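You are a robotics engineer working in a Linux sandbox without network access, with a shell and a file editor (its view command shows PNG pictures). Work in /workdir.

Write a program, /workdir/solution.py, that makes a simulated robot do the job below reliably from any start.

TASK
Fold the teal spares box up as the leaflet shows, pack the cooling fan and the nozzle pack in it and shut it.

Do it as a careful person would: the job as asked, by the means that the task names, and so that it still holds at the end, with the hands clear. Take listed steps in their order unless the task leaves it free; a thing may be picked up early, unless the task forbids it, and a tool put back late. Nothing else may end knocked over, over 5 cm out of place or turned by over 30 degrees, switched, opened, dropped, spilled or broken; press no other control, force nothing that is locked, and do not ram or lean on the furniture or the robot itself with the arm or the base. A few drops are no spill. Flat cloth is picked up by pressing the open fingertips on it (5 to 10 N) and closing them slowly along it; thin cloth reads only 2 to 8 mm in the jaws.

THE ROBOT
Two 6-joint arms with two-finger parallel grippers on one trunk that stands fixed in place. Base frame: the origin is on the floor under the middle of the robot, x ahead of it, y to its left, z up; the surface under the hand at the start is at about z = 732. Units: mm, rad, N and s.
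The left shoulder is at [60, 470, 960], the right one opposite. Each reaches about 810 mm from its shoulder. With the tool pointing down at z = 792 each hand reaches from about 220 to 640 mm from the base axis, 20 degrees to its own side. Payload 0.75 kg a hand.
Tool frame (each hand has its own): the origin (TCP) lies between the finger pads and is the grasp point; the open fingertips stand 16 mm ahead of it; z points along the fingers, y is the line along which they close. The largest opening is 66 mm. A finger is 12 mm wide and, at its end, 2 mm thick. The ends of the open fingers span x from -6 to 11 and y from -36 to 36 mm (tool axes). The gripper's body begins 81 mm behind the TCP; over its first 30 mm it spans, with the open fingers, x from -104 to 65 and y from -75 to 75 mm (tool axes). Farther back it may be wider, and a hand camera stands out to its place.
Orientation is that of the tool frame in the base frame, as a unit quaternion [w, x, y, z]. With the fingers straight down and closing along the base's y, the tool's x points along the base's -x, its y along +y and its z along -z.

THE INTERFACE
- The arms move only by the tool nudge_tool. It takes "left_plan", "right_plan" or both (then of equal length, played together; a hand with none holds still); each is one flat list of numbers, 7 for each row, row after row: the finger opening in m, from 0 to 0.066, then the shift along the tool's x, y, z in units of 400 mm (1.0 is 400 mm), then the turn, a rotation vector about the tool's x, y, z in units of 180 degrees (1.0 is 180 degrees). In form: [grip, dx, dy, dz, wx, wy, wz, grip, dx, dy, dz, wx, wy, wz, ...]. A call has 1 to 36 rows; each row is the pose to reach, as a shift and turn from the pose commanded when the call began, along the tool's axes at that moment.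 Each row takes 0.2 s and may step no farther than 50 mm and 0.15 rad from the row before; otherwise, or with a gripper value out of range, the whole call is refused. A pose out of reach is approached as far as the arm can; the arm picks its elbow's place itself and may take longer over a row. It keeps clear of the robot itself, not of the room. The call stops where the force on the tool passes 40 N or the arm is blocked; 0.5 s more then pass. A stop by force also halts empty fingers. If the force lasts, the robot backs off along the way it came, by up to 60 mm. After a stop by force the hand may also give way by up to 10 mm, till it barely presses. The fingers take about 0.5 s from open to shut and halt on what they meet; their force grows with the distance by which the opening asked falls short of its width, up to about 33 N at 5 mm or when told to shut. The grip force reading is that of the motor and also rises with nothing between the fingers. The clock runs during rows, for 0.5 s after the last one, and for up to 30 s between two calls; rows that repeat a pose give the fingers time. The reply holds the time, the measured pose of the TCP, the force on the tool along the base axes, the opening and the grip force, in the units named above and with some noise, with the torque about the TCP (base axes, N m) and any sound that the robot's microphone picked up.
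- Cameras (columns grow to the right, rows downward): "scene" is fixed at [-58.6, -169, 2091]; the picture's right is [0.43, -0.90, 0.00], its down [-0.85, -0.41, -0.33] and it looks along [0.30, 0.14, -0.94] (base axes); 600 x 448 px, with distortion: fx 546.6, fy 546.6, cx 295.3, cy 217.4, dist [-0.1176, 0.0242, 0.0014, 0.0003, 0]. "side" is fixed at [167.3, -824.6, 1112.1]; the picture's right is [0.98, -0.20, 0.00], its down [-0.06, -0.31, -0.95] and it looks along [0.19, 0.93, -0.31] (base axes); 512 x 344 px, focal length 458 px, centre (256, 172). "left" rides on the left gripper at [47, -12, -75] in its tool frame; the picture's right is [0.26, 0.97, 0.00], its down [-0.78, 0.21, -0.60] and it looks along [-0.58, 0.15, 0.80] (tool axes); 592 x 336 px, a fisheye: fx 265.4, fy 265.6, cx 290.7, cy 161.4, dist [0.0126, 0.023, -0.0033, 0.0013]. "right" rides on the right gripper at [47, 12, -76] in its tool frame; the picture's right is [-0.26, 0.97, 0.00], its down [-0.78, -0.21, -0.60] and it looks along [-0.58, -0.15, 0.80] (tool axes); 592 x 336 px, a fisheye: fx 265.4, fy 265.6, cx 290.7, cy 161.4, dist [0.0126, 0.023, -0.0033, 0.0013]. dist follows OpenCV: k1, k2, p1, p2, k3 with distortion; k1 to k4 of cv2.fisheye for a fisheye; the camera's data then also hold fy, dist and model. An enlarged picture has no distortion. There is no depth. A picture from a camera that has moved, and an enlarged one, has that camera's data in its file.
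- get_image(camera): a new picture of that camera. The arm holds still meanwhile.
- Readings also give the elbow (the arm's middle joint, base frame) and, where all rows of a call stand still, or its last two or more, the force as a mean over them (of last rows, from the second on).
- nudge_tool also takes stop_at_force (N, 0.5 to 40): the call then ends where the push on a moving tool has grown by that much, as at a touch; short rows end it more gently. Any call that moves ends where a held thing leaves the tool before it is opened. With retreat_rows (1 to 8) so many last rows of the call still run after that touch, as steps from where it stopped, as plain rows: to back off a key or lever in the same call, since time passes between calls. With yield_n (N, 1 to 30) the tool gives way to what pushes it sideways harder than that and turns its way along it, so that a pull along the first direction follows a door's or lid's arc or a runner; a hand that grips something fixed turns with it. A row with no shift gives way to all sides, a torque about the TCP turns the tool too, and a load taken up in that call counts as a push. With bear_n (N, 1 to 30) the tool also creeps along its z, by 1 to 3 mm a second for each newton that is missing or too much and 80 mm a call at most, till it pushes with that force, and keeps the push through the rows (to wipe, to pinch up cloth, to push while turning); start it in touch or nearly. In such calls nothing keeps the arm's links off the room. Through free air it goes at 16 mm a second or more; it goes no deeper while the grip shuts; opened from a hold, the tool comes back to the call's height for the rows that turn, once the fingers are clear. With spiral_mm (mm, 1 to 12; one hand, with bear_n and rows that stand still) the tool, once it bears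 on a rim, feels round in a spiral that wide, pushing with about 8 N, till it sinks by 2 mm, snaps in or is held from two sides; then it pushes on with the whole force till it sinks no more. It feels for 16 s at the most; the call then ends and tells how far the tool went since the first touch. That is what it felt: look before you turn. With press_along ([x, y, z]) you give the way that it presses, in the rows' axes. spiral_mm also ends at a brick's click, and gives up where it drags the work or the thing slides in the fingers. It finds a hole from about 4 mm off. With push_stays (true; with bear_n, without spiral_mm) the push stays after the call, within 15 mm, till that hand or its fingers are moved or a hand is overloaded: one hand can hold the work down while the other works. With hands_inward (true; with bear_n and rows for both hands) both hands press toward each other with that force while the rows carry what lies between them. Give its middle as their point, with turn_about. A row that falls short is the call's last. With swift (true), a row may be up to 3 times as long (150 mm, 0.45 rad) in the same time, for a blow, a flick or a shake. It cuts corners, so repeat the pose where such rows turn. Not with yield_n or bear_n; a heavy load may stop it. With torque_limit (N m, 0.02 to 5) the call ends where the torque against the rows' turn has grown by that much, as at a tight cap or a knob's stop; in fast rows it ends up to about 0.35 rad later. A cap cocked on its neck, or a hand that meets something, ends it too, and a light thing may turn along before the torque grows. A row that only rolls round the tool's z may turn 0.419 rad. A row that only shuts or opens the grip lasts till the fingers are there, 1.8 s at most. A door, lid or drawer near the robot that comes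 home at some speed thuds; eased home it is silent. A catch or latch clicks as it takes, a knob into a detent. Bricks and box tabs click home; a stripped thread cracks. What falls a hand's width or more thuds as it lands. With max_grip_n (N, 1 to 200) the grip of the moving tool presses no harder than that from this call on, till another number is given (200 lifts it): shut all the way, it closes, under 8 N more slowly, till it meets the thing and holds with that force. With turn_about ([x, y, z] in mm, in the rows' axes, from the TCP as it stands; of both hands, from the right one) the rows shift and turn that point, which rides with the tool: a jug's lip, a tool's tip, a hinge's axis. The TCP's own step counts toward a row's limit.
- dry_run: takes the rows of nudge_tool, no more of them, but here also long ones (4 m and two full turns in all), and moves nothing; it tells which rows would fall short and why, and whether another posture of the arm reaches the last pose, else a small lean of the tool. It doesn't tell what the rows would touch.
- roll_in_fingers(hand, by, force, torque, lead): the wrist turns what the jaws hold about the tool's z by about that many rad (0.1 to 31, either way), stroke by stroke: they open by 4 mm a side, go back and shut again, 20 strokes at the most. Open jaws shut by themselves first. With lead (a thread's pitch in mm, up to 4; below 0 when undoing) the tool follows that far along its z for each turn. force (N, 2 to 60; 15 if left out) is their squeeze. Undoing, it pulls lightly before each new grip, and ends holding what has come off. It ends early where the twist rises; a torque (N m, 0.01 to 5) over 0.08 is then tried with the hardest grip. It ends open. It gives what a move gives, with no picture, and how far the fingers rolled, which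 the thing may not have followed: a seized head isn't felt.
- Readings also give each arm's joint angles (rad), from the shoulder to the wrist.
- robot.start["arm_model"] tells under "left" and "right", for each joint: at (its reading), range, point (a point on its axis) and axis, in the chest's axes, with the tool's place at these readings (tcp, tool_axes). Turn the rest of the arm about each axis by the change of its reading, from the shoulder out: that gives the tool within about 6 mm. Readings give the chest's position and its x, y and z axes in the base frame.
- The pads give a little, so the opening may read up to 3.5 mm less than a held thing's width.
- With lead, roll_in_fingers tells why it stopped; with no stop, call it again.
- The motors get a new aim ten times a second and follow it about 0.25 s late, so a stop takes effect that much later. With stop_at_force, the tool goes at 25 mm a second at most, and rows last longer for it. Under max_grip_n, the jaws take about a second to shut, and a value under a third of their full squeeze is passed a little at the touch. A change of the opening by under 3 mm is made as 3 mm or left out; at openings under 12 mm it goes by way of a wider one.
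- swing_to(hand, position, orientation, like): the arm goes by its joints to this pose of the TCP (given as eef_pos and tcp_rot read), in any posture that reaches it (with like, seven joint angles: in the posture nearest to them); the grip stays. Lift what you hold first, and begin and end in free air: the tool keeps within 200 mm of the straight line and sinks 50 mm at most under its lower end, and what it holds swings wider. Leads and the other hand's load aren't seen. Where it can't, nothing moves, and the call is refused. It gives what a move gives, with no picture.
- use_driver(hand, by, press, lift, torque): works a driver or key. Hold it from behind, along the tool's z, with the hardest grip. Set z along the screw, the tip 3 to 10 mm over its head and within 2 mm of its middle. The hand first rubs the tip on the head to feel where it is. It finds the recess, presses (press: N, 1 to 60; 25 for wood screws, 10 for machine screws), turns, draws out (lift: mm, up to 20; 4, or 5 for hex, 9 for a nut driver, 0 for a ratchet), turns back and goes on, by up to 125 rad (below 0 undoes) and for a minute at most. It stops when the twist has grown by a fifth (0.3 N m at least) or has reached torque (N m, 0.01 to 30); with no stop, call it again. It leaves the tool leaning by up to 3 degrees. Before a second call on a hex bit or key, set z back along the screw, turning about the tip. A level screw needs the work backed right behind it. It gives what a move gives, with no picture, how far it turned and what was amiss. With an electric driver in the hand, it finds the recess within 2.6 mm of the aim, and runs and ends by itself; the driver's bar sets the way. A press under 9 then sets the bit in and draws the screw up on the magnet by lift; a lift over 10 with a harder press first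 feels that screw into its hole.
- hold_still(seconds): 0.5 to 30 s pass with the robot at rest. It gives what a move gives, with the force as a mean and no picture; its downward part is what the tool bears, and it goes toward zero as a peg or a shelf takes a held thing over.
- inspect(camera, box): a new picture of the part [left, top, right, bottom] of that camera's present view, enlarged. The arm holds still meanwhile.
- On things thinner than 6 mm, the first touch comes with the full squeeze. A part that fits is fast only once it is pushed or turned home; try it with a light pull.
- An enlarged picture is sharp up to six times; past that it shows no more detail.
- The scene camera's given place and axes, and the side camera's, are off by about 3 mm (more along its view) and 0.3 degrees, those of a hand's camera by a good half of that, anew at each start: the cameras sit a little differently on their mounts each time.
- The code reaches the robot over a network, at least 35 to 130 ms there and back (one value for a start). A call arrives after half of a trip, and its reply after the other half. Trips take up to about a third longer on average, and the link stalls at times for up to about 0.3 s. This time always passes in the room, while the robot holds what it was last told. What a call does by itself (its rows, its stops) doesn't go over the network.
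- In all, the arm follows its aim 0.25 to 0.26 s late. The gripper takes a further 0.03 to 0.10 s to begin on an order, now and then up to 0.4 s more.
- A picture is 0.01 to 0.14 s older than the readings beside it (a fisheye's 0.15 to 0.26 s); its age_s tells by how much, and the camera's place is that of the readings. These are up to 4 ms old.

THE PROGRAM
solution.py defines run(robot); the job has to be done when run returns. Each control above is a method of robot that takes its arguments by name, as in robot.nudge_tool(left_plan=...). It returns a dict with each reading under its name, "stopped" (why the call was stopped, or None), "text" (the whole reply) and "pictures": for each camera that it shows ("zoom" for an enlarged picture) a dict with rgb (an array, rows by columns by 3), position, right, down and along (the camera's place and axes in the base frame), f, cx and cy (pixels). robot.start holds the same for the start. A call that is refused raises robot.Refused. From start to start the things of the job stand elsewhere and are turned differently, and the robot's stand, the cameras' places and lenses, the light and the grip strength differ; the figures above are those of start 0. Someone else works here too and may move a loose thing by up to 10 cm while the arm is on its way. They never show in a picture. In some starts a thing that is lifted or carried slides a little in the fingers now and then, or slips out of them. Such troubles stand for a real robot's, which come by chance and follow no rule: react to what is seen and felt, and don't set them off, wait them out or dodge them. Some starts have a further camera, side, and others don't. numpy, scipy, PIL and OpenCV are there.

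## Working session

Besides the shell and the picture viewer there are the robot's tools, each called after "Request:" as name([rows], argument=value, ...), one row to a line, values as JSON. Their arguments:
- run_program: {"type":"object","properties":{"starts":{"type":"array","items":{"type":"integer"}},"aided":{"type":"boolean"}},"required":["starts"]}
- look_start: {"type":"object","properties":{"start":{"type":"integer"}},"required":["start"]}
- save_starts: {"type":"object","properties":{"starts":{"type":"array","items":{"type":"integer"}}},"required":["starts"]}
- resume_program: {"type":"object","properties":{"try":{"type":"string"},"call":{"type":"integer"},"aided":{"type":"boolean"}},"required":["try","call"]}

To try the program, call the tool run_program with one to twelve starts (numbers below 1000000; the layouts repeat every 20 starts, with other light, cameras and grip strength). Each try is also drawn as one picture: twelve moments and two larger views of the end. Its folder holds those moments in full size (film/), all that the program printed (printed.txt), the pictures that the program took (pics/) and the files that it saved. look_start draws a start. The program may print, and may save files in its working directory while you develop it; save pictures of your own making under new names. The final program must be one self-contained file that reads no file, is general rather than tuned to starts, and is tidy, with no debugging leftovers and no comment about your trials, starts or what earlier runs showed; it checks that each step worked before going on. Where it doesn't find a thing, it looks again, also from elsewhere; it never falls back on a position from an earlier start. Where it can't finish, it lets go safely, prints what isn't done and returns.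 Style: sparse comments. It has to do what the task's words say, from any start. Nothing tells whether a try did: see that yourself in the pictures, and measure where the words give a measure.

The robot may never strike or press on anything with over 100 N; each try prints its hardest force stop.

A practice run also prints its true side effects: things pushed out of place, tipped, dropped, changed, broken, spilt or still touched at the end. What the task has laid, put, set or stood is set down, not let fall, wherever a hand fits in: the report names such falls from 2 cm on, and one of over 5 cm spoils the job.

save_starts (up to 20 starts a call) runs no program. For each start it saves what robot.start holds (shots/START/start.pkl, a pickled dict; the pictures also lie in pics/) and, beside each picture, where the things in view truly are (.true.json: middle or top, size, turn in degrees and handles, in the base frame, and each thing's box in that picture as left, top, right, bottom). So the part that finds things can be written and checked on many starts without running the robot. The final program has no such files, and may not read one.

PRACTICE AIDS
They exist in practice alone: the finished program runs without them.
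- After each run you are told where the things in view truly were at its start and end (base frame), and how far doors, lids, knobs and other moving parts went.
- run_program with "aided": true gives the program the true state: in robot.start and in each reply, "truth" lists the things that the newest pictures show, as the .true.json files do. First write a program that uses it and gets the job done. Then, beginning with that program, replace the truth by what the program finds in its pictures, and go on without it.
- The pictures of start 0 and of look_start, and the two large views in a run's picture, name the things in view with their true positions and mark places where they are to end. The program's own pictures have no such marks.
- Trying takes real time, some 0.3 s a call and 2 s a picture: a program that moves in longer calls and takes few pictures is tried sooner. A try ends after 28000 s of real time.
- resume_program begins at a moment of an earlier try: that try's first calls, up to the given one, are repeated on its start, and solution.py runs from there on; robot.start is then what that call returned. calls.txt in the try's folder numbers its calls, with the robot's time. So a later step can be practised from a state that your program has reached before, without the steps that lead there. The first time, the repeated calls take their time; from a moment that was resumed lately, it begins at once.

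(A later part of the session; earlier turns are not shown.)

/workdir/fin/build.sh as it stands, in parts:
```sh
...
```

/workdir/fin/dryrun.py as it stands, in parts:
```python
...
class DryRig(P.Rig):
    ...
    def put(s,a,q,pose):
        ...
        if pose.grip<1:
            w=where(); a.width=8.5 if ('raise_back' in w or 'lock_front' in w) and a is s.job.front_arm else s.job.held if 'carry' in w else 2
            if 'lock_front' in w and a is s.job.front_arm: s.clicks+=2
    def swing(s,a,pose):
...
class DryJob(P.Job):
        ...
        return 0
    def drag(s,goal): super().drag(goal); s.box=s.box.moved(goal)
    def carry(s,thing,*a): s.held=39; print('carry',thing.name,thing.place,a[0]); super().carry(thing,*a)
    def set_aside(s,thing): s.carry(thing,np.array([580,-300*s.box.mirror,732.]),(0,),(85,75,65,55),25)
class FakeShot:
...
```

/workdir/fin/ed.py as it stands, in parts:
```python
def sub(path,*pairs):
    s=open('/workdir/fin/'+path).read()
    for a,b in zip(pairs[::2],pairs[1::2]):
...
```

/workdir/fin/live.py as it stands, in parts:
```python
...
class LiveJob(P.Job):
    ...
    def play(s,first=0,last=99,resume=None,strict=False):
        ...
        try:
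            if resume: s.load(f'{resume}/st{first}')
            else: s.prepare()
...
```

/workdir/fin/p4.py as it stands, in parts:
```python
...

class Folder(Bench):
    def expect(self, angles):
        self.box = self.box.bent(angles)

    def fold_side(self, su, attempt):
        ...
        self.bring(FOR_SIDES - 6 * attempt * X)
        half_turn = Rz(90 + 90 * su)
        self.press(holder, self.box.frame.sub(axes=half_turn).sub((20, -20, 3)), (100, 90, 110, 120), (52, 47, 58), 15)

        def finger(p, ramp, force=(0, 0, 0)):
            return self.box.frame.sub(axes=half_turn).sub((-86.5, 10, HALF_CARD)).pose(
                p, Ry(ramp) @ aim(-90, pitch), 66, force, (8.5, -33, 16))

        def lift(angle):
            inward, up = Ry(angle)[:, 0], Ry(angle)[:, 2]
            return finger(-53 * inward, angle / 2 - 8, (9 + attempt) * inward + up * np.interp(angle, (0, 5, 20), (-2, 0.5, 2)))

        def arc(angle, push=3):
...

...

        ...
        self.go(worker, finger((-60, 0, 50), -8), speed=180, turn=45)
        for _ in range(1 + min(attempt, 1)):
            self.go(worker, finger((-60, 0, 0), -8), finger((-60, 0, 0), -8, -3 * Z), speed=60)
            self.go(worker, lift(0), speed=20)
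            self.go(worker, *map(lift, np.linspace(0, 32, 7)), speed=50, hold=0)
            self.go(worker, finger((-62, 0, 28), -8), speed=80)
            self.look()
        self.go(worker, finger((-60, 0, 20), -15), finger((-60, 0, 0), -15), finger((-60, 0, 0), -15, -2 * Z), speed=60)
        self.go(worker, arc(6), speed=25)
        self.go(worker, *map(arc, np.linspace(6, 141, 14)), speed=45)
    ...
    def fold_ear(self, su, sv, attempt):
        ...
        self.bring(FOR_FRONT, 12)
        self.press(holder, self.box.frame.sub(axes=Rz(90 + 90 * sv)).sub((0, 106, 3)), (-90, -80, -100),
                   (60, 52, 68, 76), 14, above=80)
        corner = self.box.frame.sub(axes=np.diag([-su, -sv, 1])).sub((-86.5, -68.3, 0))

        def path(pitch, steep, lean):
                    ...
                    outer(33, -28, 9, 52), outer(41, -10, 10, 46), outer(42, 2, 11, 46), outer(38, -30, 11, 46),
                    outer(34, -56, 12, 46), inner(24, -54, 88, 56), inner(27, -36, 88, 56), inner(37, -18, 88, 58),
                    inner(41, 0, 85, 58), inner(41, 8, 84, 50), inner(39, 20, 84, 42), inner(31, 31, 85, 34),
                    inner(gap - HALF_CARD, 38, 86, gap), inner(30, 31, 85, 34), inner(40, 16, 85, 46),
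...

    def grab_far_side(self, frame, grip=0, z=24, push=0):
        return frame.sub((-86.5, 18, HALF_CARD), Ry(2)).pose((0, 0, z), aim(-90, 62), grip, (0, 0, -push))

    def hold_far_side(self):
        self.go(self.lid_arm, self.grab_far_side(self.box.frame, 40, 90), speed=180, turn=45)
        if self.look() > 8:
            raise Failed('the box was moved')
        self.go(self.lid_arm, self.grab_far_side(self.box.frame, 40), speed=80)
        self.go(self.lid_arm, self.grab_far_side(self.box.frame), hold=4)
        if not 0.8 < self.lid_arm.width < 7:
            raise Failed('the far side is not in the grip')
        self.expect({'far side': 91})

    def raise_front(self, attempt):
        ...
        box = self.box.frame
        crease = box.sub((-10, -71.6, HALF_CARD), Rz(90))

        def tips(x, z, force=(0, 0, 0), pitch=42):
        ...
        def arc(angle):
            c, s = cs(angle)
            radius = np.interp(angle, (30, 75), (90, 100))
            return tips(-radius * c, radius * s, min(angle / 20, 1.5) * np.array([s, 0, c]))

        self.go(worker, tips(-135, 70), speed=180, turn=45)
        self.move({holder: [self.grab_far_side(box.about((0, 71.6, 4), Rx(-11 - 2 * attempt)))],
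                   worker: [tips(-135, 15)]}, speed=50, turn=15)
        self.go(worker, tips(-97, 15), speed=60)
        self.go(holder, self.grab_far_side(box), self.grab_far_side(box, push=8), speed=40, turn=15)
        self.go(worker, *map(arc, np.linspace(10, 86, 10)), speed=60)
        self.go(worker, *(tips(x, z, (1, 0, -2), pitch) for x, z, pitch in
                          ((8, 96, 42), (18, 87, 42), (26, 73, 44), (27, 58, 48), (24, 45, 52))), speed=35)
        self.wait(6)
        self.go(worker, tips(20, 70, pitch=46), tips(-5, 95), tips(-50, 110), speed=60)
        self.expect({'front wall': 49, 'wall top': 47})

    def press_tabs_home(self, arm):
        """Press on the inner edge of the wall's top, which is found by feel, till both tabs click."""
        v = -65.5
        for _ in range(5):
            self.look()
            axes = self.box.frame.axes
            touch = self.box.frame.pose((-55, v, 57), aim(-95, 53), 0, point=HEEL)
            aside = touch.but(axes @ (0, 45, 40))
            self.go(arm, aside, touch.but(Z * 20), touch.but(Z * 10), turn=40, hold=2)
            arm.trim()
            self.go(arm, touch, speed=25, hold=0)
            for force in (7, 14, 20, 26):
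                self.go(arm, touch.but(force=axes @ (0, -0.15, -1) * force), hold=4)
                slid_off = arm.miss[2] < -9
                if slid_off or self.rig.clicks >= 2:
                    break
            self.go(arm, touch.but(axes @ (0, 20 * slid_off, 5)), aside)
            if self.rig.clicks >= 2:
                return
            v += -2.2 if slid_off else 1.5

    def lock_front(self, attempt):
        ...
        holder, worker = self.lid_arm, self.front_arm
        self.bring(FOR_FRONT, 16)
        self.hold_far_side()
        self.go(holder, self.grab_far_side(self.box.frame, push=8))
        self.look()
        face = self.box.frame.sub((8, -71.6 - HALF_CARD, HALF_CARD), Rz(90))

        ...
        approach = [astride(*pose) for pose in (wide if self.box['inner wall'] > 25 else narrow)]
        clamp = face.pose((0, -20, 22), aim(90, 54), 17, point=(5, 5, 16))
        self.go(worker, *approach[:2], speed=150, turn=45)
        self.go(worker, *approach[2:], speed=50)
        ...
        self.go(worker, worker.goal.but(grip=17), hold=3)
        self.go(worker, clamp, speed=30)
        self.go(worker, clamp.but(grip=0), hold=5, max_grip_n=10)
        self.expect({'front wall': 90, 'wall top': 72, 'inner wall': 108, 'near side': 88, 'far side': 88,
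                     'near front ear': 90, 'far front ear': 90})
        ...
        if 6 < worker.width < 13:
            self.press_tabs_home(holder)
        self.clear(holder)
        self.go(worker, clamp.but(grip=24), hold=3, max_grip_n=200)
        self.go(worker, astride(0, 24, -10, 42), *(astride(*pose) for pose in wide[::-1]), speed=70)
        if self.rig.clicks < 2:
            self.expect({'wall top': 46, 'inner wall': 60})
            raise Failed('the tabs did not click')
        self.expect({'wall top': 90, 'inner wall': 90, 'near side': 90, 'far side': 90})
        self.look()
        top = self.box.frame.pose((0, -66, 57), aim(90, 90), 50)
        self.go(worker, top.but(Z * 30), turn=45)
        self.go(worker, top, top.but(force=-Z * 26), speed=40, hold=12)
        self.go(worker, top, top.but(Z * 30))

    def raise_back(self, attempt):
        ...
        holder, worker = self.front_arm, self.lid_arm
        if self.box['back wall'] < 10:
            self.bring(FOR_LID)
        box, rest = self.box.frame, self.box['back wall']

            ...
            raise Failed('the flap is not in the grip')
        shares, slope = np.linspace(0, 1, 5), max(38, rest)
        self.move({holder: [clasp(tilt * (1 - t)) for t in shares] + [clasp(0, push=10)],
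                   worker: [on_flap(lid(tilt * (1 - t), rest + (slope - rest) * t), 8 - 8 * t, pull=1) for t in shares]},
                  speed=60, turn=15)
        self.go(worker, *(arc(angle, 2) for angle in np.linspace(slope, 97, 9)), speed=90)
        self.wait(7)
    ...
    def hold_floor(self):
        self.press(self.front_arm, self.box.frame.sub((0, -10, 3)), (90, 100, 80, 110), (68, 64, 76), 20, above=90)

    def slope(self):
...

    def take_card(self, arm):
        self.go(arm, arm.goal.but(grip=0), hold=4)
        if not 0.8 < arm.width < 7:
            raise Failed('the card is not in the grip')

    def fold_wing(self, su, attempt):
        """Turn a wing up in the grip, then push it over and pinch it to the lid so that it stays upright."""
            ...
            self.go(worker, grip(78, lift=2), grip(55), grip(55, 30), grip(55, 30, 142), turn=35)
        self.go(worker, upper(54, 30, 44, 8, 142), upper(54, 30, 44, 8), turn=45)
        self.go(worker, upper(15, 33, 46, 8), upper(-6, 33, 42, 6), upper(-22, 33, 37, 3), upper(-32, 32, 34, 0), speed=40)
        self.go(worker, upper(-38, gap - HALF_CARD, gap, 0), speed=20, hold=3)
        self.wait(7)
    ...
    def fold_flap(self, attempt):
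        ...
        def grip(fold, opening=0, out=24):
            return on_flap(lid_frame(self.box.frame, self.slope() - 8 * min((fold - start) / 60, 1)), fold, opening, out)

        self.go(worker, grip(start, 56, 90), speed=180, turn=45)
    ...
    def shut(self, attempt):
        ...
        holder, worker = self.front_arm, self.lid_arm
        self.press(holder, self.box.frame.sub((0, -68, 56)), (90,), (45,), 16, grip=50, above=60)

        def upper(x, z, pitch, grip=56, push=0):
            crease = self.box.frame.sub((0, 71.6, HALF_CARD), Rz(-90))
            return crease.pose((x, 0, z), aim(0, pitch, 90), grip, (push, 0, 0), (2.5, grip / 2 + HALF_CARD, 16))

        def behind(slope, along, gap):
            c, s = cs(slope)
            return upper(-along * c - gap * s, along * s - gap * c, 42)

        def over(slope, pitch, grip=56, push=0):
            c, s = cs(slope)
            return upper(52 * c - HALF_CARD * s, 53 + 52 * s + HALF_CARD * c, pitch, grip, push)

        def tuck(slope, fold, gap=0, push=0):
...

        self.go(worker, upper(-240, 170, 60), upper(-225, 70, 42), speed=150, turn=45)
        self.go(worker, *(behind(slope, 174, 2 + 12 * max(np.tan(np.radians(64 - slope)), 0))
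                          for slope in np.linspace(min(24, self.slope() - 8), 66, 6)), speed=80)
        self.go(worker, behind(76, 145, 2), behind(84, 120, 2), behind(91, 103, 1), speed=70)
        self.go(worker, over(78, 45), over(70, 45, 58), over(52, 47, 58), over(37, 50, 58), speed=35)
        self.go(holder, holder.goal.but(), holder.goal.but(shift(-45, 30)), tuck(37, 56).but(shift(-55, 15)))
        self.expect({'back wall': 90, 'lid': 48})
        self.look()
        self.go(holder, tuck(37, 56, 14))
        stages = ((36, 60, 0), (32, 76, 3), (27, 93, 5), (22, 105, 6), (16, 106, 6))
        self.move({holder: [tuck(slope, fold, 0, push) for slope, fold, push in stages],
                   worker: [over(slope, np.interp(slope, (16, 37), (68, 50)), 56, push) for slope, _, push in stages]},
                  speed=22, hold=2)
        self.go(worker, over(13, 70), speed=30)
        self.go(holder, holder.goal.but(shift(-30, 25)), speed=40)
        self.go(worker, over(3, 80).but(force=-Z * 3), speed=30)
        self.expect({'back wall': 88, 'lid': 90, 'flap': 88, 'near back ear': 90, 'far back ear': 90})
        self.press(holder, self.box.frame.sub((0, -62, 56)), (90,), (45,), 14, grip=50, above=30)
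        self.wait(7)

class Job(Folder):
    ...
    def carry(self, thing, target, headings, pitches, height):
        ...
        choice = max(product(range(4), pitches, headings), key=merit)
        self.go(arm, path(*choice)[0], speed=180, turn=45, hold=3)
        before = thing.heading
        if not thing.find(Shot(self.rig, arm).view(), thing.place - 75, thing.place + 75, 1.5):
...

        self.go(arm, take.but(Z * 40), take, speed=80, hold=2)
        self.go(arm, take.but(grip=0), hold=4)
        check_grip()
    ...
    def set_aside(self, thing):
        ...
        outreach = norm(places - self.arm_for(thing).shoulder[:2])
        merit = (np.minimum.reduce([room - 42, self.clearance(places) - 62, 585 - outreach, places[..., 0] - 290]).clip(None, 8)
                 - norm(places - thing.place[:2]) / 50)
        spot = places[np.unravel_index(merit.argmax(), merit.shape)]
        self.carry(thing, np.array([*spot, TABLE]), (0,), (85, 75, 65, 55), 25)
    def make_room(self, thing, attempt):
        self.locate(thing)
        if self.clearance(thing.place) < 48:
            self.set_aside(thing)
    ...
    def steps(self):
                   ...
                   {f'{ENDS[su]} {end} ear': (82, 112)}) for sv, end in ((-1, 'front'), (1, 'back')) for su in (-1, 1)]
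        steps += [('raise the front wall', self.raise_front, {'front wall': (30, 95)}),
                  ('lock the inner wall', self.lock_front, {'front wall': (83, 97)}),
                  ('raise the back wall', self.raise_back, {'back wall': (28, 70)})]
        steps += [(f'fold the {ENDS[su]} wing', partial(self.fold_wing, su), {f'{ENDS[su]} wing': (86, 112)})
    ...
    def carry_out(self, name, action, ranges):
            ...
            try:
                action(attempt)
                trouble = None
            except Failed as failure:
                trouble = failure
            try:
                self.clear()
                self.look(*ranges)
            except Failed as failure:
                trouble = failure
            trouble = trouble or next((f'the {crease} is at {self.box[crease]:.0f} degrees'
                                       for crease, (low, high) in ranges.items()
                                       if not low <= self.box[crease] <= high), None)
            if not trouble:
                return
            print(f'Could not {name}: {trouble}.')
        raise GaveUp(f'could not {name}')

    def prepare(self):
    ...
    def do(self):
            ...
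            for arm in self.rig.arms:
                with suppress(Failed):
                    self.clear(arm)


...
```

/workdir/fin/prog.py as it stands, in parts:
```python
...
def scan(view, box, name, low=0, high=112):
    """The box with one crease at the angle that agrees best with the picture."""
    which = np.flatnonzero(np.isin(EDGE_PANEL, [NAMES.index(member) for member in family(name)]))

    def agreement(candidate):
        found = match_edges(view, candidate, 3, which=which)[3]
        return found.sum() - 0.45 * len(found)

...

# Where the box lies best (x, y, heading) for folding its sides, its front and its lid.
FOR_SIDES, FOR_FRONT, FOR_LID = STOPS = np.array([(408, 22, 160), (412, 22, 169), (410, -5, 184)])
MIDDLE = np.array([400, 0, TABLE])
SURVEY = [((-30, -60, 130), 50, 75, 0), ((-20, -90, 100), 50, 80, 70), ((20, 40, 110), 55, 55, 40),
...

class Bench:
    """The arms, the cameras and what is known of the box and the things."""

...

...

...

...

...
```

```bash
cd /workdir/fin && cp p3.py /tmp/p3_old.py && cp p4.py /tmp/p4_old.py && cat > /tmp/e1.py <<'EOF'
import sys; sys.path.insert(0,'/workdir/fin')
from ed import sub
sub('p2.py','''    which = np.flatnonzero(np.isin(EDGE_PANEL, [NAMES.index(member) for member in family(name)]))

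    def agreement(candidate):
        found = match_edges(view, candidate, 3, which=which)[3]
''','''    related = family(name) + [PANELS[name][0], 'base']
    which = np.flatnonzero(np.isin(EDGE_PANEL, [NAMES.index(member) for member in related]))

    def agreement(candidate):
        found = match_edges(view, candidate, 3, which=which)[3]
''')
sub('p3.py',
'''# Where the box lies best (x, y, heading) for folding its sides, its front and its lid.
FOR_SIDES, FOR_FRONT, FOR_LID = STOPS = np.array([(408, 22, 160), (412, 22, 169), (410, -5, 184)])
''','''# Where the box lies best (x, y, heading) for each stage of the work.
FOR_SIDES, FOR_FRONT, FOR_LOCK, FOR_LID = STOPS = np.array([(408, 22, 160), (412, 22, 169), (405, -10, 172),
                                                            (410, -5, 184)])
''',
'''class Bench:
''','''def camera_shift(shots):
    """How far a hand's camera is off its given place, from the fingertips' corners in its pictures."""
    view, hand = View(shots[0].picture, Frame((0, 0, 0), EYE)), Frame(*shots[0].reading[1:])
    shade = np.log(np.max([shot.picture['rgb'] for shot in shots], (0, 3)) + np.float32(10))
    tips, seen = block((8,), (-33, 33), (16,)), []
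    for tip in tips:
        corner, *sides = view.project(hand.at(tip + [(0, 0, 0), (-5, 0, 0), (1.5, 2 * np.sign(tip[1]), -5)]))
        x, y = corner.round().astype(int) - 22
        patch = shade[y:y + 45, x:x + 45]
        patch = np.clip(patch - np.percentile(patch, 5), 0, 0.9).astype(np.float32)
        dark = np.argwhere(patch < 0.45)[:, ::-1]
        point = dark[(dark @ unit(corner - sides).sum(0)).argmax()].clip(1, 43)
        seen.append(cv2.cornerSubPix(patch, np.float32([[point]]), (5, 5), (1, 1), (3, 30, 0.01))[0, 0] + (x, y))
    best = least_squares(lambda shift: (view.project(hand.at(tips - shift)) - seen).ravel(), np.zeros(3))
    return best.x if norm(best.fun) < 2.5 and norm(best.x) < 12 else None


class Bench:
''',
'''        values, seen = np.zeros(len(spread)), {}
''','''        prior = np.zeros(len(spread))
        for first, arm in zip((6, 18), self.rig.arms):
            shift = camera_shift([shot for shot, _ in shots if shot.arm is arm])
            if shift is not None:
                prior[first:first + 3], spread[first:first + 3] = shift, 0.4
        values, seen = prior, {}
''',
'''[x / spread], drift(x)''','''[(x - prior) / spread], drift(x)''',
'''    def press(self, arm, frame, headings, pitches, force, grip=60, above=70):
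        """Hold the box down with two fingertips at the frame's origin."""
        def path(heading, pitch):
            touch = frame.pose((0, 0, 0.5), aim(heading, pitch), grip, point=HEEL)
            return [touch.but(Z * above), touch.but(Z * 12), touch, touch, touch.but(force=-Z * force)]
        hover, *down = path(*arm.choose(path, headings, pitches))
        self.go(arm, hover, speed=180, turn=45)
        if self.look() > 8:
            raise Failed('the box was moved')
        self.go(arm, *down, speed=60)
        self.look()
''','''    def confirm(self, slack=15):
        if self.look() > slack:
            raise Failed('the box was moved')

    def press(self, arm, spot, headings, pitches, force, grip=60, above=70, turn=0):
        """Hold the box down with two fingertips at a spot of its own frame, turned by turn."""
        def path(heading, pitch):
            touch = self.box.frame.sub(Z / 2, Rz(turn)).pose(spot, aim(heading, pitch), grip, point=HEEL)
            return [touch.but(Z * above), touch.but(Z * 12), touch, touch, touch.but(force=-Z * force)]
        choice = arm.choose(path, headings, pitches)
        self.go(arm, path(*choice)[0], speed=180, turn=45)
        self.confirm()
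        self.go(arm, *path(*choice), speed=60)
        self.look()

    def take_card(self, arm, low=0.8, high=7):
        self.go(arm, arm.goal.but(grip=0), hold=4)
        if not low < arm.width < high:
            raise Failed('the card is not in the grip')
''',
'''        """Slide the box over the table under the fingertips of both hands."""
        walled = self.box['front wall'] > 45
        spots = {self.front_arm: ((-10, (100, 110, 90), (72, 80)) if walled
                                  else (-80, (125, 110, 140, 95), (60, 50, 42, 70, 80))),
                 self.lid_arm: (160 + 30 * walled, (-100, -85, -115, -70), (60, 50, 42, 70, 80))}
''','''        """Slide the blank over the table under the fingertips of both hands."""
        spots = {self.front_arm: (-80, (125, 110, 140, 95)), self.lid_arm: (160, (-100, -85, -115, -70))}
''',
'''        for arm, (v, headings, pitches) in spots.items():''','''        for arm, (v, headings) in spots.items():''',
'''arm.choose(path, headings, pitches))
        self.move({arm: [path[0].but(Z * 80)]''','''arm.choose(path, headings, (60, 50, 42, 70, 80)))
        self.move({arm: [path[0].but(Z * 80)]''',
'''    def bring(self, goal, slack=9):
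''','''    def haul(self, goal):
        """Slide the box over the table by one of its sides."""
        frames = [self.box.moved(place).frame for place in np.linspace(self.box.place, goal, 5)]

        def path(arm, su, pitch):
            R = aim(90 if arm is self.front_arm else -90, pitch)
            along = [frame.pose((su * 86.5, 0, 30), R, 0) for frame in frames]
            return [along[0].but(Z * 70, 40), along[0].but(grip=40), *along, along[-1].but(Z * 70, 30)]

        def merit(choice):
            arm, _, pitch = choice
            return arm.ease(path(*choice)) - abs(pitch - 80) / 10

        choice = max(product((self.front_arm, self.lid_arm), (1, -1), (88, 80, 72, 64)), key=merit)
        arm, (hover, take, *along, leave) = choice[0], path(*choice)
        self.go(arm, hover, speed=180, turn=45)
        if self.look() > 8:
            return
        self.go(arm, take, speed=80)
        self.take_card(arm)
        self.go(arm, *(pose.but(force=-Z * 2) for pose in along), speed=70, turn=20, hold=2)
        self.go(arm, along[-1].but(grip=30), leave)

    def bring(self, goal, slack=9):
''',
'''            self.drag(self.box.place + way * min(1, 55 / max(abs(way[2]), 1)))
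''','''            slide = self.haul if self.box['front wall'] > 20 else self.drag
            slide(self.box.place + way * min(1, 55 / max(abs(way[2]), 1)))
''')

sub('p4.py',
'''        half_turn = Rz(90 + 90 * su)
        self.press(holder, self.box.frame.sub(axes=half_turn).sub((20, -20, 3)), (100, 90, 110, 120), (52, 47, 58), 15)

        def finger(p, ramp, force=(0, 0, 0)):
            return self.box.frame.sub(axes=half_turn).sub((-86.5, 10, HALF_CARD)).pose(
                p, Ry(ramp) @ aim(-90, pitch), 66, force, (8.5, -33, 16))

        def lift(angle):
            inward, up = Ry(angle)[:, 0], Ry(angle)[:, 2]
            return finger(-53 * inward, angle / 2 - 8, (9 + attempt) * inward + up * np.interp(angle, (0, 5, 20), (-2, 0.5, 2)))
''','''        self.press(holder, (20, -20, 3), (100, 90, 110, 120), (52, 47, 58), 18, turn=90 + 90 * su)
        holding, across = holder.goal, -su * self.box.frame.axes[:, 0]

        def finger(p, ramp, force=(0, 0, 0)):
            crease = self.box.frame.sub(axes=Rz(90 + 90 * su)).sub((-86.5, 10, HALF_CARD))
            return crease.pose(p, Ry(ramp) @ aim(-90, pitch), 66, force, (8.5, -33, 16))

        def lift(angle, push, ahead=0):
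            inward, up = Ry(angle)[:, 0], Ry(angle)[:, 2]
            return finger(ahead * X - 53 * inward, angle / 2 - 8,
                          push * inward + np.interp(angle, (0, 5, 20), (-2, 0.5, 2)) * up)
''',
'''        for _ in range(1 + min(attempt, 1)):
            self.go(worker, finger((-60, 0, 0), -8), finger((-60, 0, 0), -8, -3 * Z), speed=60)
            self.go(worker, lift(0), speed=20)
            self.go(worker, *map(lift, np.linspace(0, 32, 7)), speed=50, hold=0)
            self.go(worker, finger((-62, 0, 28), -8), speed=80)
            self.look()
        self.go(worker, finger((-60, 0, 20), -15), finger((-60, 0, 0), -15), finger((-60, 0, 0), -15, -2 * Z), speed=60)
''','''        for push in np.array([9, 11, 13]) + attempt:
            self.go(worker, finger((-60, 0, 0), -8), finger((-60, 0, 0), -8, -3 * Z), speed=60)
            self.move({worker: [lift(0, push)], holder: [holding.but(force=holding.force - across * push / 2.5)]},
                      speed=20)
            ahead = np.clip(worker.miss @ across - 2, 0, 4)
            self.go(worker, *(lift(angle, push, ahead) for angle in np.linspace(0, 32, 7)), speed=50, hold=0)
            caught = worker.miss @ across < 9
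            self.move({worker: [finger((-62, 0, 28), -8)], holder: [holding]}, speed=80)
            self.look()
            if caught:
                break
        self.go(worker, finger((-60, 0, 20), -15), finger((-60, 0, 0), -15), finger((-60, 0, 0), -15, -2 * Z),
                speed=60)
''',
'''        self.press(holder, self.box.frame.sub(axes=Rz(90 + 90 * sv)).sub((0, 106, 3)), (-90, -80, -100),
                   (60, 52, 68, 76), 14, above=80)
''','''        self.press(holder, (0, 106, 3), (-90, -80, -100), (60, 52, 68, 76), 14, above=80, turn=90 + 90 * sv)
''',
'''inner(27, -36, 88, 56), inner(37, -18, 88, 58),
                    inner(41, 0, 85, 58), inner(41, 8, 84, 50), inner(39, 20, 84, 42), inner(31, 31, 85, 34),''',
'''inner(27, -36, 88, 56), inner(37, -18, 88, 66),
                    inner(41, 0, 85, 66), inner(41, 8, 84, 62), inner(39, 20, 84, 50), inner(31, 31, 85, 34),''',
'''    def grab_far_side(self, frame, grip=0, z=24, push=0):
        return frame.sub((-86.5, 18, HALF_CARD), Ry(2)).pose((0, 0, z), aim(-90, 62), grip, (0, 0, -push))

    def hold_far_side(self):
        self.go(self.lid_arm, self.grab_far_side(self.box.frame, 40, 90), speed=180, turn=45)
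        if self.look() > 8:
            raise Failed('the box was moved')
        self.go(self.lid_arm, self.grab_far_side(self.box.frame, 40), speed=80)
        self.go(self.lid_arm, self.grab_far_side(self.box.frame), hold=4)
        if not 0.8 < self.lid_arm.width < 7:
            raise Failed('the far side is not in the grip')
''','''    def hold_far_side(self):
        self.go(self.lid_arm, on_far_side(self.box.frame, 40, 90), speed=180, turn=45)
        self.confirm()
        self.go(self.lid_arm, on_far_side(self.box.frame, 40, 90), on_far_side(self.box.frame, 40), speed=80)
        self.take_card(self.lid_arm)
''',
'''class Folder(Bench):
''','''def on_far_side(frame, grip=0, z=24, down=0, forward=0):
    return frame.sub((-86.5, 18, HALF_CARD), Ry(2)).pose((0, 0, z), aim(-90, 62), grip, (0, -forward, -down))


class Folder(Bench):
''',
'''        crease = box.sub((-10, -71.6, HALF_CARD), Rz(90))
''','''        crease = box.sub((-25, -71.6, HALF_CARD), Rz(90))
''',
'''            radius = np.interp(angle, (30, 75), (90, 100))
            return tips(-radius * c, radius * s, min(angle / 20, 1.5) * np.array([s, 0, c]))
''','''            radius = np.interp(angle, (10, 55), (92, 76))
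            return tips(-radius * c, radius * s, min(angle / 10, 3) * np.array([s, 0, c]))

        def curl(fold, push):
            pitch, panel = 42 + fold / 10, crease.sub((0, 0, 53), Ry(fold))
            gap = HALF_CARD + 5.5 * abs(cs(fold - pitch)[1])
            return panel.pose((-gap, 0, 16), aim(0, pitch - fold), 24, (push, 0, np.interp(fold, (60, 100), (0, 5))))
''',
'''[self.grab_far_side(box.about((0, 71.6, 4)''','''[on_far_side(box.about((0, 71.6, 4)''',
'''        self.go(holder, self.grab_far_side(box), self.grab_far_side(box, push=8), speed=40, turn=15)
        self.go(worker, *map(arc, np.linspace(10, 86, 10)), speed=60)
        self.go(worker, *(tips(x, z, (1, 0, -2), pitch) for x, z, pitch in
                          ((8, 96, 42), (18, 87, 42), (26, 73, 44), (27, 58, 48), (24, 45, 52))), speed=35)
        self.wait(6)
        self.go(worker, tips(20, 70, pitch=46), tips(-5, 95), tips(-50, 110), speed=60)
''','''        self.go(holder, on_far_side(box), on_far_side(box, down=14), speed=40, turn=15)
        self.go(worker, *map(arc, np.linspace(10, 82, 10)), speed=60)
        for fold, push in ((0, 6), (20, 10), (45, 12), (70, 14), (88, 15), (102, 15)):
            self.move({worker: [curl(fold, push)], holder: [on_far_side(box, down=14, forward=4)]}, speed=15, hold=0)
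        self.wait(6)
        self.move({worker: [tips(18, 75, pitch=48), tips(-2, 102), tips(-50, 118)], holder: [on_far_side(box)]},
                  speed=60)
''',
'''    def press_tabs_home(self, arm):
        """Press on the inner edge of the wall's top, which is found by feel, till both tabs click."""
        v = -65.5
        for _ in range(5):
            self.look()
            axes = self.box.frame.axes
            touch = self.box.frame.pose((-55, v, 57), aim(-95, 53), 0, point=HEEL)
            aside = touch.but(axes @ (0, 45, 40))
            self.go(arm, aside, touch.but(Z * 20), touch.but(Z * 10), turn=40, hold=2)
            arm.trim()
            self.go(arm, touch, speed=25, hold=0)
            for force in (7, 14, 20, 26):
                self.go(arm, touch.but(force=axes @ (0, -0.15, -1) * force), hold=4)
                slid_off = arm.miss[2] < -9
                if slid_off or self.rig.clicks >= 2:
                    break
            self.go(arm, touch.but(axes @ (0, 20 * slid_off, 5)), aside)
            if self.rig.clicks >= 2:
                return
            v += -2.2 if slid_off else 1.5
''','''    def press_tabs_home(self, clamp):
        """Press on the inner edge of the wall's top, which is found by feel, till both tabs click."""
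        arm, v = self.lid_arm, -65.5
        for _ in range(5):
            self.look()
            axes, slid_off = self.box.frame.axes, False
            touch = self.box.frame.pose((-70, v, 58), aim(-100, 64, -20), 0)
            aside = touch.but(axes @ (0, 45, 40))
            self.go(arm, aside, touch.but(Z * 20), touch.but(Z * 10), turn=40, hold=2)
            arm.trim()
            self.go(arm, touch, speed=25, hold=0)
            with suppress(Failed):
                for force in (7, 14, 20, 26, 31):
                    self.move({arm: [touch.but(force=axes @ (0, -0.2, -1) * force)],
                               self.front_arm: [clamp.but(force=-Z * min(force, 14))]}, hold=4)
                    slid_off = arm.miss[2] < -9
                    if slid_off or self.rig.clicks >= 2:
                        break
            self.move({arm: [touch.but(axes @ (0, 20 * slid_off, 5)), aside], self.front_arm: [clamp]})
            if self.rig.clicks >= 2:
                return
            v += -2.5 if slid_off else 2
''',
'''        self.bring(FOR_FRONT, 16)
        self.hold_far_side()
        self.go(holder, self.grab_far_side(self.box.frame, push=8))
        self.look()
''','''        self.bring(FOR_FRONT, 50)
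        self.hold_far_side()
        self.box = self.box.moved(FOR_LOCK)
        self.go(holder, on_far_side(self.box.frame, down=2), on_far_side(self.box.frame, down=8), speed=50, turn=15)
        self.look()
''',
'''        clamp = face.pose((0, -20, 22), aim(90, 54), 17, point=(5, 5, 16))
''','''        clamp = face.pose((0, -28, 24), aim(90, 54), 0, point=(5, 5, 16))
''',
'''        self.go(worker, clamp, speed=30)
        self.go(worker, clamp.but(grip=0), hold=5, max_grip_n=10)
''','''        self.go(worker, clamp.but(grip=17), speed=30)
        self.go(worker, clamp, hold=5, max_grip_n=12)
''',
'''            self.press_tabs_home(holder)
''','''            with suppress(Failed):
                self.press_tabs_home(clamp)
''',
'''        if self.rig.clicks < 2:
            self.expect({'wall top': 46, 'inner wall': 60})
            raise Failed('the tabs did not click')
        self.expect({'wall top': 90, 'inner wall': 90, 'near side': 90, 'far side': 90})
        self.look()
        top = self.box.frame.pose((0, -66, 57), aim(90, 90), 50)
        self.go(worker, top.but(Z * 30), turn=45)
        self.go(worker, top, top.but(force=-Z * 26), speed=40, hold=12)
        self.go(worker, top, top.but(Z * 30))
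''','''        self.expect({'wall top': 90, 'inner wall': 90} if self.rig.clicks else {'wall top': 46, 'inner wall': 60})

    def seat_front(self, attempt):
        """Press the wall's top down flat, so that the tabs are right home."""
        self.bring(FOR_LID, 25)
        fixed = {'front wall', 'wall top', 'inner wall', 'near side', 'far side', 'near front ear', 'far front ear'}
        self.expect(dict.fromkeys(fixed, 90))
        self.loose -= fixed
        self.press(self.front_arm, (0, -68, 56), (90,), (88, 82, 76), 26, grip=50, above=40)
        self.wait(2)
        if self.rig.clicks < 2:
            raise Failed('the tabs have not clicked')
''',
'''        if self.box['back wall'] < 10:
            self.bring(FOR_LID)
''','''        self.bring(FOR_LID, 12)
''',
'''        if self.look() > 8:
            raise Failed('the box was moved')
        self.move({holder: [clasp(0, 40)], worker: [on_flap(lid(tilt, rest - 2), 8, 66, 90)]}, speed=80)
        self.go(holder, clasp(0), hold=4)
        if not 5 < holder.width < 14:
            raise Failed('the front wall is not in the grip')
''','''        self.confirm(8)
        self.move({holder: [clasp(0, 40)], worker: [on_flap(lid(tilt, rest - 2), 8, 66, 90)]}, speed=80)
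        self.take_card(holder, 5, 14)
''',
'''        self.move({holder: [clasp(tilt * (1 - t)) for t in shares] + [clasp(0, push=10)],
                   worker: [on_flap(lid(tilt * (1 - t), rest + (slope - rest) * t), 8 - 8 * t, pull=1) for t in shares]},
                  speed=60, turn=15)
''','''        self.move({holder: [clasp(tilt * t) for t in shares] + [clasp(0, push=10)],
                   worker: [on_flap(lid(tilt * t, slope + (rest - slope) * t), 8 * t, pull=1) for t in shares]},
                  speed=60, turn=15)
''',
'''shares, slope = np.linspace(0, 1, 5)''','''shares, slope = np.linspace(1, 0, 5)''',
'''        self.press(self.front_arm, self.box.frame.sub((0, -10, 3)), (90, 100, 80, 110), (68, 64, 76), 20, above=90)
''','''        self.bring(FOR_LID, 25)
        self.press(self.front_arm, (0, -10, 3), (90, 100, 80, 110), (68, 64, 76), 20, above=90)
''',
'''    def take_card(self, arm):
        self.go(arm, arm.goal.but(grip=0), hold=4)
        if not 0.8 < arm.width < 7:
            raise Failed('the card is not in the grip')

''','',
'''        self.go(worker, upper(54, 30, 44, 8, 142), upper(54, 30, 44, 8), turn=45)
        self.go(worker, upper(15, 33, 46, 8), upper(-6, 33, 42, 6), upper(-22, 33, 37, 3), upper(-32, 32, 34, 0), speed=40)
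''','''        self.go(worker, upper(54, 30, 50, 8, 142), upper(54, 30, 56, 8), turn=45)
        self.go(worker, upper(15, 33, 58, 8), upper(-6, 33, 58, 6), upper(-20, 33, 44, 3), upper(-32, 32, 34, 0),
                speed=40)
''',
'''            return on_flap(lid_frame(self.box.frame, self.slope() - 8 * min((fold - start) / 60, 1)), fold, opening, out)
''','''            give = 8 * min((fold - start) / 60, 1)
            return on_flap(lid_frame(self.box.frame, self.slope() - give), fold, opening, out)
''',
'''        self.press(holder, self.box.frame.sub((0, -68, 56)), (90,), (45,), 16, grip=50, above=60)

        def upper(x, z, pitch, grip=56, push=0):
            crease = self.box.frame.sub((0, 71.6, HALF_CARD), Rz(-90))
            return crease.pose((x, 0, z), aim(0, pitch, 90), grip, (push, 0, 0), (2.5, grip / 2 + HALF_CARD, 16))

        def behind(slope, along, gap):
            c, s = cs(slope)
            return upper(-along * c - gap * s, along * s - gap * c, 42)

        def over(slope, pitch, grip=56, push=0):
            c, s = cs(slope)
            return upper(52 * c - HALF_CARD * s, 53 + 52 * s + HALF_CARD * c, pitch, grip, push)
''','''        self.bring(FOR_LID, 25)
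        self.press(holder, (0, -68, 56), (90,), (45,), 16, grip=50, above=60)

        def upper(x, z, pitch, grip=56, force=(0, 0, 0)):
            crease = self.box.frame.sub((0, 71.6, HALF_CARD), Rz(-90))
            return crease.pose((x, 0, z), aim(0, pitch, 90), grip, force, (2.5, grip / 2 + HALF_CARD, 16))

        def behind(slope, along, gap, grip=56):
            c, s = cs(slope)
            return upper(-along * c - gap * s, along * s - gap * c, 42, grip)

        def over(slope, grip=56, push=0, down=0):
            (c, s), pitch = cs(slope), np.interp(slope, (3, 16, 37, 70), (80, 68, 50, 45))
            return upper(52 * c - HALF_CARD * s, 53 + 52 * s + HALF_CARD * c, pitch, grip, (push, 0, -down))
''',
'''        self.go(worker, upper(-240, 170, 60), upper(-225, 70, 42), speed=150, turn=45)
        self.go(worker, *(behind(slope, 174, 2 + 12 * max(np.tan(np.radians(64 - slope)), 0))
                          for slope in np.linspace(min(24, self.slope() - 8), 66, 6)), speed=80)
        self.go(worker, behind(76, 145, 2), behind(84, 120, 2), behind(91, 103, 1), speed=70)
        self.go(worker, over(78, 45), over(70, 45, 58), over(52, 47, 58), over(37, 50, 58), speed=35)
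''','''        self.go(worker, upper(-240, 170, 60), upper(-225, 70, 42), speed=150, turn=45)
        if self.box['lid'] < 25:
            self.go(worker, *(behind(slope, 174, 2 + 12 * max(np.tan(np.radians(64 - slope)), 0))
                              for slope in np.linspace(min(24, self.slope() - 8), 66, 6)), speed=80)
            self.go(worker, behind(76, 145, 2), behind(84, 120, 2), behind(91, 103, 1), speed=70)
            self.go(worker, over(78), over(70, 58), over(52, 58), over(37, 58), speed=35)
        else:
            self.go(worker, behind(35, 90, 0, 0), behind(50, 60, 4, 0), behind(70, 54, 3, 0), behind(93, 48, 2, 0),
                    speed=60)
            self.go(worker, over(37, 58), speed=35)
''',
'''        stages = ((36, 60, 0), (32, 76, 3), (27, 93, 5), (22, 105, 6), (16, 106, 6))
        self.move({holder: [tuck(slope, fold, 0, push) for slope, fold, push in stages],
                   worker: [over(slope, np.interp(slope, (16, 37), (68, 50)), 56, push) for slope, _, push in stages]},
                  speed=22, hold=2)
        self.go(worker, over(13, 70), speed=30)
        self.go(holder, holder.goal.but(shift(-30, 25)), speed=40)
        self.go(worker, over(3, 80).but(force=-Z * 3), speed=30)
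        self.expect({'back wall': 88, 'lid': 90, 'flap': 88, 'near back ear': 90, 'far back ear': 90})
        self.press(holder, self.box.frame.sub((0, -62, 56)), (90,), (45,), 14, grip=50, above=30)
''','''        stages = ((36, 60, 0, 0), (32, 76, 3, 2), (27, 93, 5, 4), (22, 105, 6, 5), (16, 106, 6, 6))
        self.move({holder: [tuck(slope, fold, 0, push) for slope, fold, push, _ in stages],
                   worker: [over(slope, 56, push, down) for slope, _, push, down in stages]}, speed=22, hold=2)
        for down in (6, 10, 14):
            self.go(worker, over(13, 56, 3, down), speed=30, hold=2)
            if worker.miss[2] < 3:
                break
        self.go(holder, holder.goal.but(shift(-30, 25)), speed=40)
        self.go(worker, over(3, down=8), speed=30, hold=2)
        if worker.miss[2] > 8:
            raise Failed('the flap has not gone in')
        self.expect({'back wall': 88, 'lid': 90, 'flap': 88, 'near back ear': 90, 'far back ear': 90})
        self.press(holder, (0, -62, 56), (90,), (45,), 14, grip=50, above=30)
''',
'''        self.go(arm, path(*choice)[0], speed=180, turn=45, hold=3)
''','''        hover = path(*choice)[0]
        self.go(arm, arm.in_reach(hover.but(unit(hover.R[:, 0] * (1, 1, 0)) * 40)), speed=180, turn=45, hold=3)
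''',
'''        self.go(arm, take.but(Z * 40), take, speed=80, hold=2)
''','''        self.go(arm, take.but(Z * 60), take, speed=80, hold=2)
''',
'''        merit = (np.minimum.reduce([room - 42, self.clearance(places) - 62, 585 - outreach, places[..., 0] - 290]).clip(None, 8)
                 - norm(places - thing.place[:2]) / 50)
''','''        margins = room - 42, self.clearance(places) - 62, 585 - outreach, places[..., 0] - 290
        merit = np.min(margins, 0).clip(None, 8) - norm(places - thing.place[:2]) / 50
''',
'''        self.locate(thing)
        spot =''','''        self.bring(FOR_LID, 25)
        self.locate(thing)
        spot =''',
'''                  ('raise the back wall', self.raise_back''','''                  ('press the tabs home', self.seat_front, {}),
                  ('raise the back wall', self.raise_back''',
'''            try:
                action(attempt)
                trouble = None
            except Failed as failure:
                trouble = failure
            try:
                self.clear()
                self.look(*ranges)
            except Failed as failure:
                trouble = failure
            trouble = trouble or next((f'the {crease} is at {self.box[crease]:.0f} degrees'
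                                       for crease, (low, high) in ranges.items()
                                       if not low <= self.box[crease] <= high), None)
            if not trouble:
                return
            print(f'Could not {name}: {trouble}.')
''','''            troubles = []
            try:
                action(attempt)
            except Failed as failure:
                troubles.append(str(failure))
            try:
                self.clear()
                self.look(*ranges)
                wrong = [f'the {crease} is at {self.box[crease]:.0f} degrees'
                         for crease, (low, high) in ranges.items() if not low <= self.box[crease] <= high]
                if not (wrong if ranges else troubles):
                    return
                troubles += wrong
            except Failed as failure:
                troubles.append(str(failure))
            print(f'Could not {name}: {", ".join(troubles)}.')
''')
EOF
python3 /tmp/e1.py && ./build.sh && awk 'length>120{print FILENAME": "FNR": "length}' prog.py; grep -n "grab_far_side" prog.py; cat t1.py | head -40
```

```text
from dryrun import *
import time,cv2
from PIL import Image
ims=[]
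for k in range(20):
    j=DryJob(k); b0=j.b0
    view=P.View(j.scene,j.correction,[s for a in j.rig.arms for s in a.solids()])
    t=time.time(); box=P.search(view,P.Box(np.r_[450,50,np.zeros(15)],1),280,range(0,360,3)); t1=time.time()-t
    x,y,h=box.place
    if abs(P.wrap(h))<90: box=P.Box(np.r_[x,-y,P.wrap(-h)+180,box.state[3:]],-1)
    t=time.time(); b,slip,sup=P.fit(view,box,np.r_[box.state,np.zeros(6)],np.r_[50,50,20,np.zeros(14),P.CAMERA_SPREAD],(6,3,3)); t2=time.time()-t
    places,top=P.table_top(view,b); j.table=P.ConvexHull(np.r_[places[top],b.edge_points()[:,:2]]).equations
    o=[]; t=time.time()
    pl,rgb=view.from_above((170,-620),(820,680),2.5); im=np.nan_to_num(rgb).astype(np.uint8); im[top]=im[top]*0.6+(0,0,100); im[~j.on_table(places)]//=2
    for th in P.Job(type('R',(),{'start':pickle.load(open(f'/workdir/shots/{k}/start.pkl','rb'))})).things:
        pl,rgb=view.from_above((170,-620),(820,680),2.5,10); sc,hd=P.stands_out(th.feature(rgb),th.size,2.5); sc[~j.on_table(pl)]=-1
        true=np.array(j.tr[th.name]['centre'][:2]); near=norm(pl-true)<25; b_=np.unravel_index(np.where(near,sc,-2).argmax(),sc.shape); f_=np.unravel_index(np.where(near,-2,sc).argmax(),sc.shape)
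        per=90 if th.size[0]==40 else 180
        o+=[f'{sc[b_]:.2f}',pl[b_]-true,round((hd[b_]-j.tr[th.name]['yaw']+per/2)%per-per/2),f'false {sc[f_]:.2f}',pl[f_],'|']
        cv2.circle(im,(int(f_[1]),int(f_[0])),8,(255,0,0))
    print(k,box.place-b0.place,b.place-b0.place,f'{sup:.2f} t {t1:.1f} {t2:.1f} {time.time()-t:.1f}',*o)
    ims.append(cv2.resize(np.ascontiguousarray(im.transpose(1,0,2)[::-1,::-1]),None,fx=.6,fy=.6))
Image.fromarray(np.vstack([np.hstack(ims[i:i+5]) for i in range(0,20,5)])).save('/workdir/v/a.png')
```

```bash
cd /workdir/fin && python3 - <<'EOF'
from ed import sub
sub('p4.py',"self.raise_front, {'front wall': (30, 95)})","self.raise_front, {'front wall': (30, 95), 'wall top': (25, 95)})")
sub('live.py',"if resume: s.load(f'{resume}/st{first}')","if resume: s.load(resume.replace(':','/st') if ':' in resume else f'{resume}/st{first}')")
EOF
./build.sh; cat > t3.py <<'EOF'
import sys,pickle,glob,time; sys.path[:0]=['/workdir/fin','/workdir/src']
import numpy as np, prog as P
np.set_printoptions(precision=1,suppress=True,linewidth=200)
for run in sys.argv[1:]:
    for f in sorted(glob.glob(f'/workdir/runs/{run}/s[0-9]*.pkl')):
        d=pickle.load(open(f,'rb'))
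        if not d['unknown'] or d['tb'] is None: continue
        j=P.Bench.__new__(P.Bench); j.loose=d['loose']; v=P.View(d['picture'],d['correction'],d['solids']); t=time.time()
        sup,b=j.refine(v,d['box'],d['unknown']); tb=d['tb']
        e={n:(round(b[n]),round(tb[n])) for n in d['unknown']}
        if any(abs(a-c)>4 for a,c in e.values()) or sup<0.6: print(f.split('/')[-2:],f'{sup:.2f} {time.time()-t:.1f}s',e)
EOF
python3 t3.py 052_start0 052_start2 052_start10 052_start14 044_start6
```

```text
['052_start2', 's205.pkl'] 0.87 0.7s {'near front ear': (-6, 96)}
['052_start2', 's267.pkl'] 0.72 1.0s {'front wall': (70, 49)}
['052_start14', 's199.pkl'] 0.92 0.7s {'front wall': (59, 49)}
```

```bash
cd /workdir/fin && python3 - <<'EOF'
from ed import sub
sub('dryrun.py',"    def drag(s,goal): super().drag(goal); s.box=s.box.moved(goal)\n","    def drag(s,goal): super().drag(goal); s.box=s.box.moved(goal)\n    def haul(s,goal): super().haul(goal); s.box=s.box.moved(goal)\n",
"a.width=8.5 if ('raise_back' in w or 'lock_front' in w) and a is s.job.front_arm","w+=' '.join(x.name for x in traceback.extract_stack()); a.width=8.5 if ('raise_back' in w or 'lock_front' in w) and a is s.job.front_arm and 'haul' not in w",
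"if 'lock_front' in w and a is s.job.front_arm: s.clicks+=2","if 'press_tabs' in w and a is s.job.front_arm: s.clicks+=2")
EOF
timeout 500 python3 dryrun.py 6 0 2>&1 | cut -c1-200
```

```text
== start 6 [406.7 111.5 146.1]
carry nozzle pack [ 479. -149.  732.] [ 580. -300.  732.]
TIGHT make_room:1389/carry:1359 {'leaf': '5 blk'}
TIGHT make_room:1389/carry:1361 {'leaf': '5 blk'}
TIGHT fold_side:958/press:873 {'box': '6 r-1-far back ear'}
TIGHT carry_out:1426/fold_side:985 {'box': '6 r-1-far back ear'}
TIGHT carry_out:1426/fold_side:990 {'box': '6 r-1-far back ear'}
TIGHT carry_out:1430/clear:745 {'box': '6 r-1-far back ear'}
TIGHT bring:929/drag:890 {'q5': '9 '}
TIGHT bring:929/drag:893 {'q5': '11 '}
TIGHT carry_out:1426/fold_ear:1026 {'box': '6 r1-far front ear'}
TIGHT carry_out:1426/fold_ear:1026 {'box': '4 r-1-near front ear'}
TIGHT carry_out:1426/fold_ear:1028 {'box': '5 r-1-near front ear'}
TIGHT carry_out:1426/fold_ear:1026 {'box': '4 r-1-far back ear'}
TIGHT carry_out:1426/fold_ear:1028 {'box': '5 r-1-far back ear'}
TIGHT carry_out:1426/fold_ear:1026 {'box': '6 r1-near back ear'}
Could not raise the front wall: the card is not in the grip, the front wall is at 0 degrees, the wall top is at 0 degrees.
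Could not raise the front wall: the card is not in the grip, the front wall is at 0 degrees, the wall top is at 0 degrees.
Could not raise the front wall: the card is not in the grip, the front wall is at 0 degrees, the wall top is at 0 degrees.
Could not raise the front wall: the card is not in the grip, the front wall is at 0 degrees, the wall top is at 0 degrees.
Stopped: could not raise the front wall. Not done: raise the front wall, lock the inner wall, press the tabs home, raise the back wall, fold the near wing, fold the far wing, fold the flap, pack the c
time 374.8000000000004 calls 138 looks 39
== start 0 [ 379.6 -132.1  200.7]
carry cooling fan [591. 404. 732.] [580. 300. 732.]
TIGHT make_room:1389/carry:1352 {'leaf': '-6 blk'}
TIGHT make_room:1389/carry:1353 {'leaf': '-6 blk'}
TIGHT make_room:1389/carry:1355 {'leaf': '1 blk'}
TIGHT make_room:1389/carry:1359 {'leaf': '5 blk'}
TIGHT make_room:1389/carry:1361 {'leaf': '5 blk'}
Could not make room for the blank beside the cooling fan: the cooling fan is still in the way.
carry cooling fan [580. 300. 732.] [580. 300. 732.]
TIGHT make_room:1389/carry:1352 {'leaf': '3 blk'}
TIGHT make_room:1389/carry:1353 {'leaf': '3 blk'}
TIGHT make_room:1389/carry:1359 {'leaf': '5 blk'}
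TIGHT make_room:1389/carry:1361 {'leaf': '5 blk'}
Could not make room for the blank beside the cooling fan: the cooling fan is still in the way.
carry cooling fan [580. 300. 732.] [580. 300. 732.]
TIGHT make_room:1389/carry:1352 {'leaf': '3 blk'}
TIGHT make_room:1389/carry:1353 {'leaf': '3 blk'}
TIGHT make_room:1389/carry:1359 {'leaf': '5 blk'}
TIGHT make_room:1389/carry:1361 {'leaf': '5 blk'}
Could not make room for the blank beside the cooling fan: the cooling fan is still in the way.
carry cooling fan [580. 300. 732.] [580. 300. 732.]
TIGHT make_room:1389/carry:1352 {'leaf': '3 blk'}
TIGHT make_room:1389/carry:1353 {'leaf': '3 blk'}
TIGHT make_room:1389/carry:1359 {'leaf': '5 blk'}
TIGHT make_room:1389/carry:1361 {'leaf': '5 blk'}
Could not make room for the blank beside the cooling fan: the cooling fan is still in the way.
Stopped: could not make room for the blank beside the cooling fan. Not done: make room for the blank beside the cooling fan, make room for the blank beside the nozzle pack, fold up the far side, fold 
time 125.99999999999997 calls 58 looks 14
```

```bash
cd /workdir/fin && python3 - <<'EOF'
from ed import sub
sub('dryrun.py',"w=where(); w+=' '.join(x.name for x in traceback.extract_stack())","w={x.name for x in traceback.extract_stack()}","'press_tabs' in w","'press_tabs_home' in w","np.array([580,-300*s.box.mirror,732.])","np.array([520,-370*s.box.mirror,732.])")
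EOF
cat > t4.py <<'EOF'
import sys,pickle,glob,time; sys.path[:0]=['/workdir/fin','/workdir/src']
import numpy as np, prog as P, cv2
from PIL import Image
np.set_printoptions(precision=1,suppress=True,linewidth=200)
def draw(v,b,k=2):
    im=cv2.resize(v.picture['rgb'],None,fx=k,fy=k,interpolation=cv2.INTER_CUBIC)
    w,t,n,f=P.match_edges(v,b,3); px=v.project(b.edge_points(w))
    for p,ok in zip(px,f): cv2.circle(im,tuple(((p+0.5)*k).astype(int)),2,(255,255,0) if ok else (255,0,0),-1)
    return im
if __name__=='__main__':
  ims=[]
  for f in sys.argv[1:]:
    d=pickle.load(open(f'/workdir/runs/{f}.pkl','rb')); j=P.Bench.__new__(P.Bench); j.loose=d['loose']; v=P.View(d['picture'],d['correction'],d['solids'])
    sup,b=j.refine(v,d['box'],d['unknown']); tb=d['tb']; print(f,sup,'\n prior',d['box'].state,'\n est  ',b.state,'\n true ',tb.state)
    for n in d['unknown']:
        o=[]
        for a in range(0,112,8): fo=P.match_edges(v,b.bent({n:a}),3)[3]; o.append(f'{a}:{fo.sum()}/{len(fo)}')
        print(n,*o)
    ims.append(draw(v,b,1.5 if 0 else 2))
  Image.fromarray(np.hstack(ims)).save('/workdir/v/a.png')
EOF
python3 t4.py 052_start2/s205 052_start2/s267; python3 -c "import prog;print(prog.NAMES)"
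```

```text
052_start2/s205 0.8695652173913043 
 prior [416.3  23.5 168.    0.    0.    0.    0.    0.    0.   83.7  82.    0.   99.1   0.    0.    0.    0. ] 
 est   [418.1  21.3 167.2   0.    0.    0.    0.    0.    0.   83.2  81.7  -6.4  99.1   0.    0.    0.    0. ] 
 true  [418.   24.9 168.    0.    0.1   0.   -0.    0.    0.3  82.8  81.4  95.6  98.1  -5.6  -0.5   0.2   0.4]
near front ear 0:404/417 8:395/440 16:393/428 24:394/430 32:395/430 40:395/430 48:394/432 56:395/431 64:396/433 72:397/431 80:399/433 88:410/437 96:418/432 104:408/430
052_start2/s267 0.7167235494880546 
 prior [422.6  20.4 167.2  49.   47.    0.    0.    0.    0.   84.4  91.   99.6  98.7  95.7  95.2   0.    0. ] 
 est   [420.   16.3 166.9  69.8  47.    0.    0.    0.    0.   85.9  82.   96.9  99.   95.2  94.7   0.    0. ] 
 true  [420.7  19.7 167.5  49.2  43.1  13.3  -0.   -0.    0.3  84.7  82.3  95.6  97.9  95.4  94.8   0.2   0.4]
front wall 0:352/462 8:353/462 16:354/466 24:358/497 32:360/485 40:363/480 48:400/480 56:446/551 64:362/612 72:430/544 80:305/521 88:302/478 96:300/472 104:338/446
['base', 'front wall', 'wall top', 'inner wall', 'back wall', 'lid', 'flap', 'near side', 'far side', 'near front ear', 'far front ear', 'near back ear', 'far back ear', 'near wing', 'far wing']
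```

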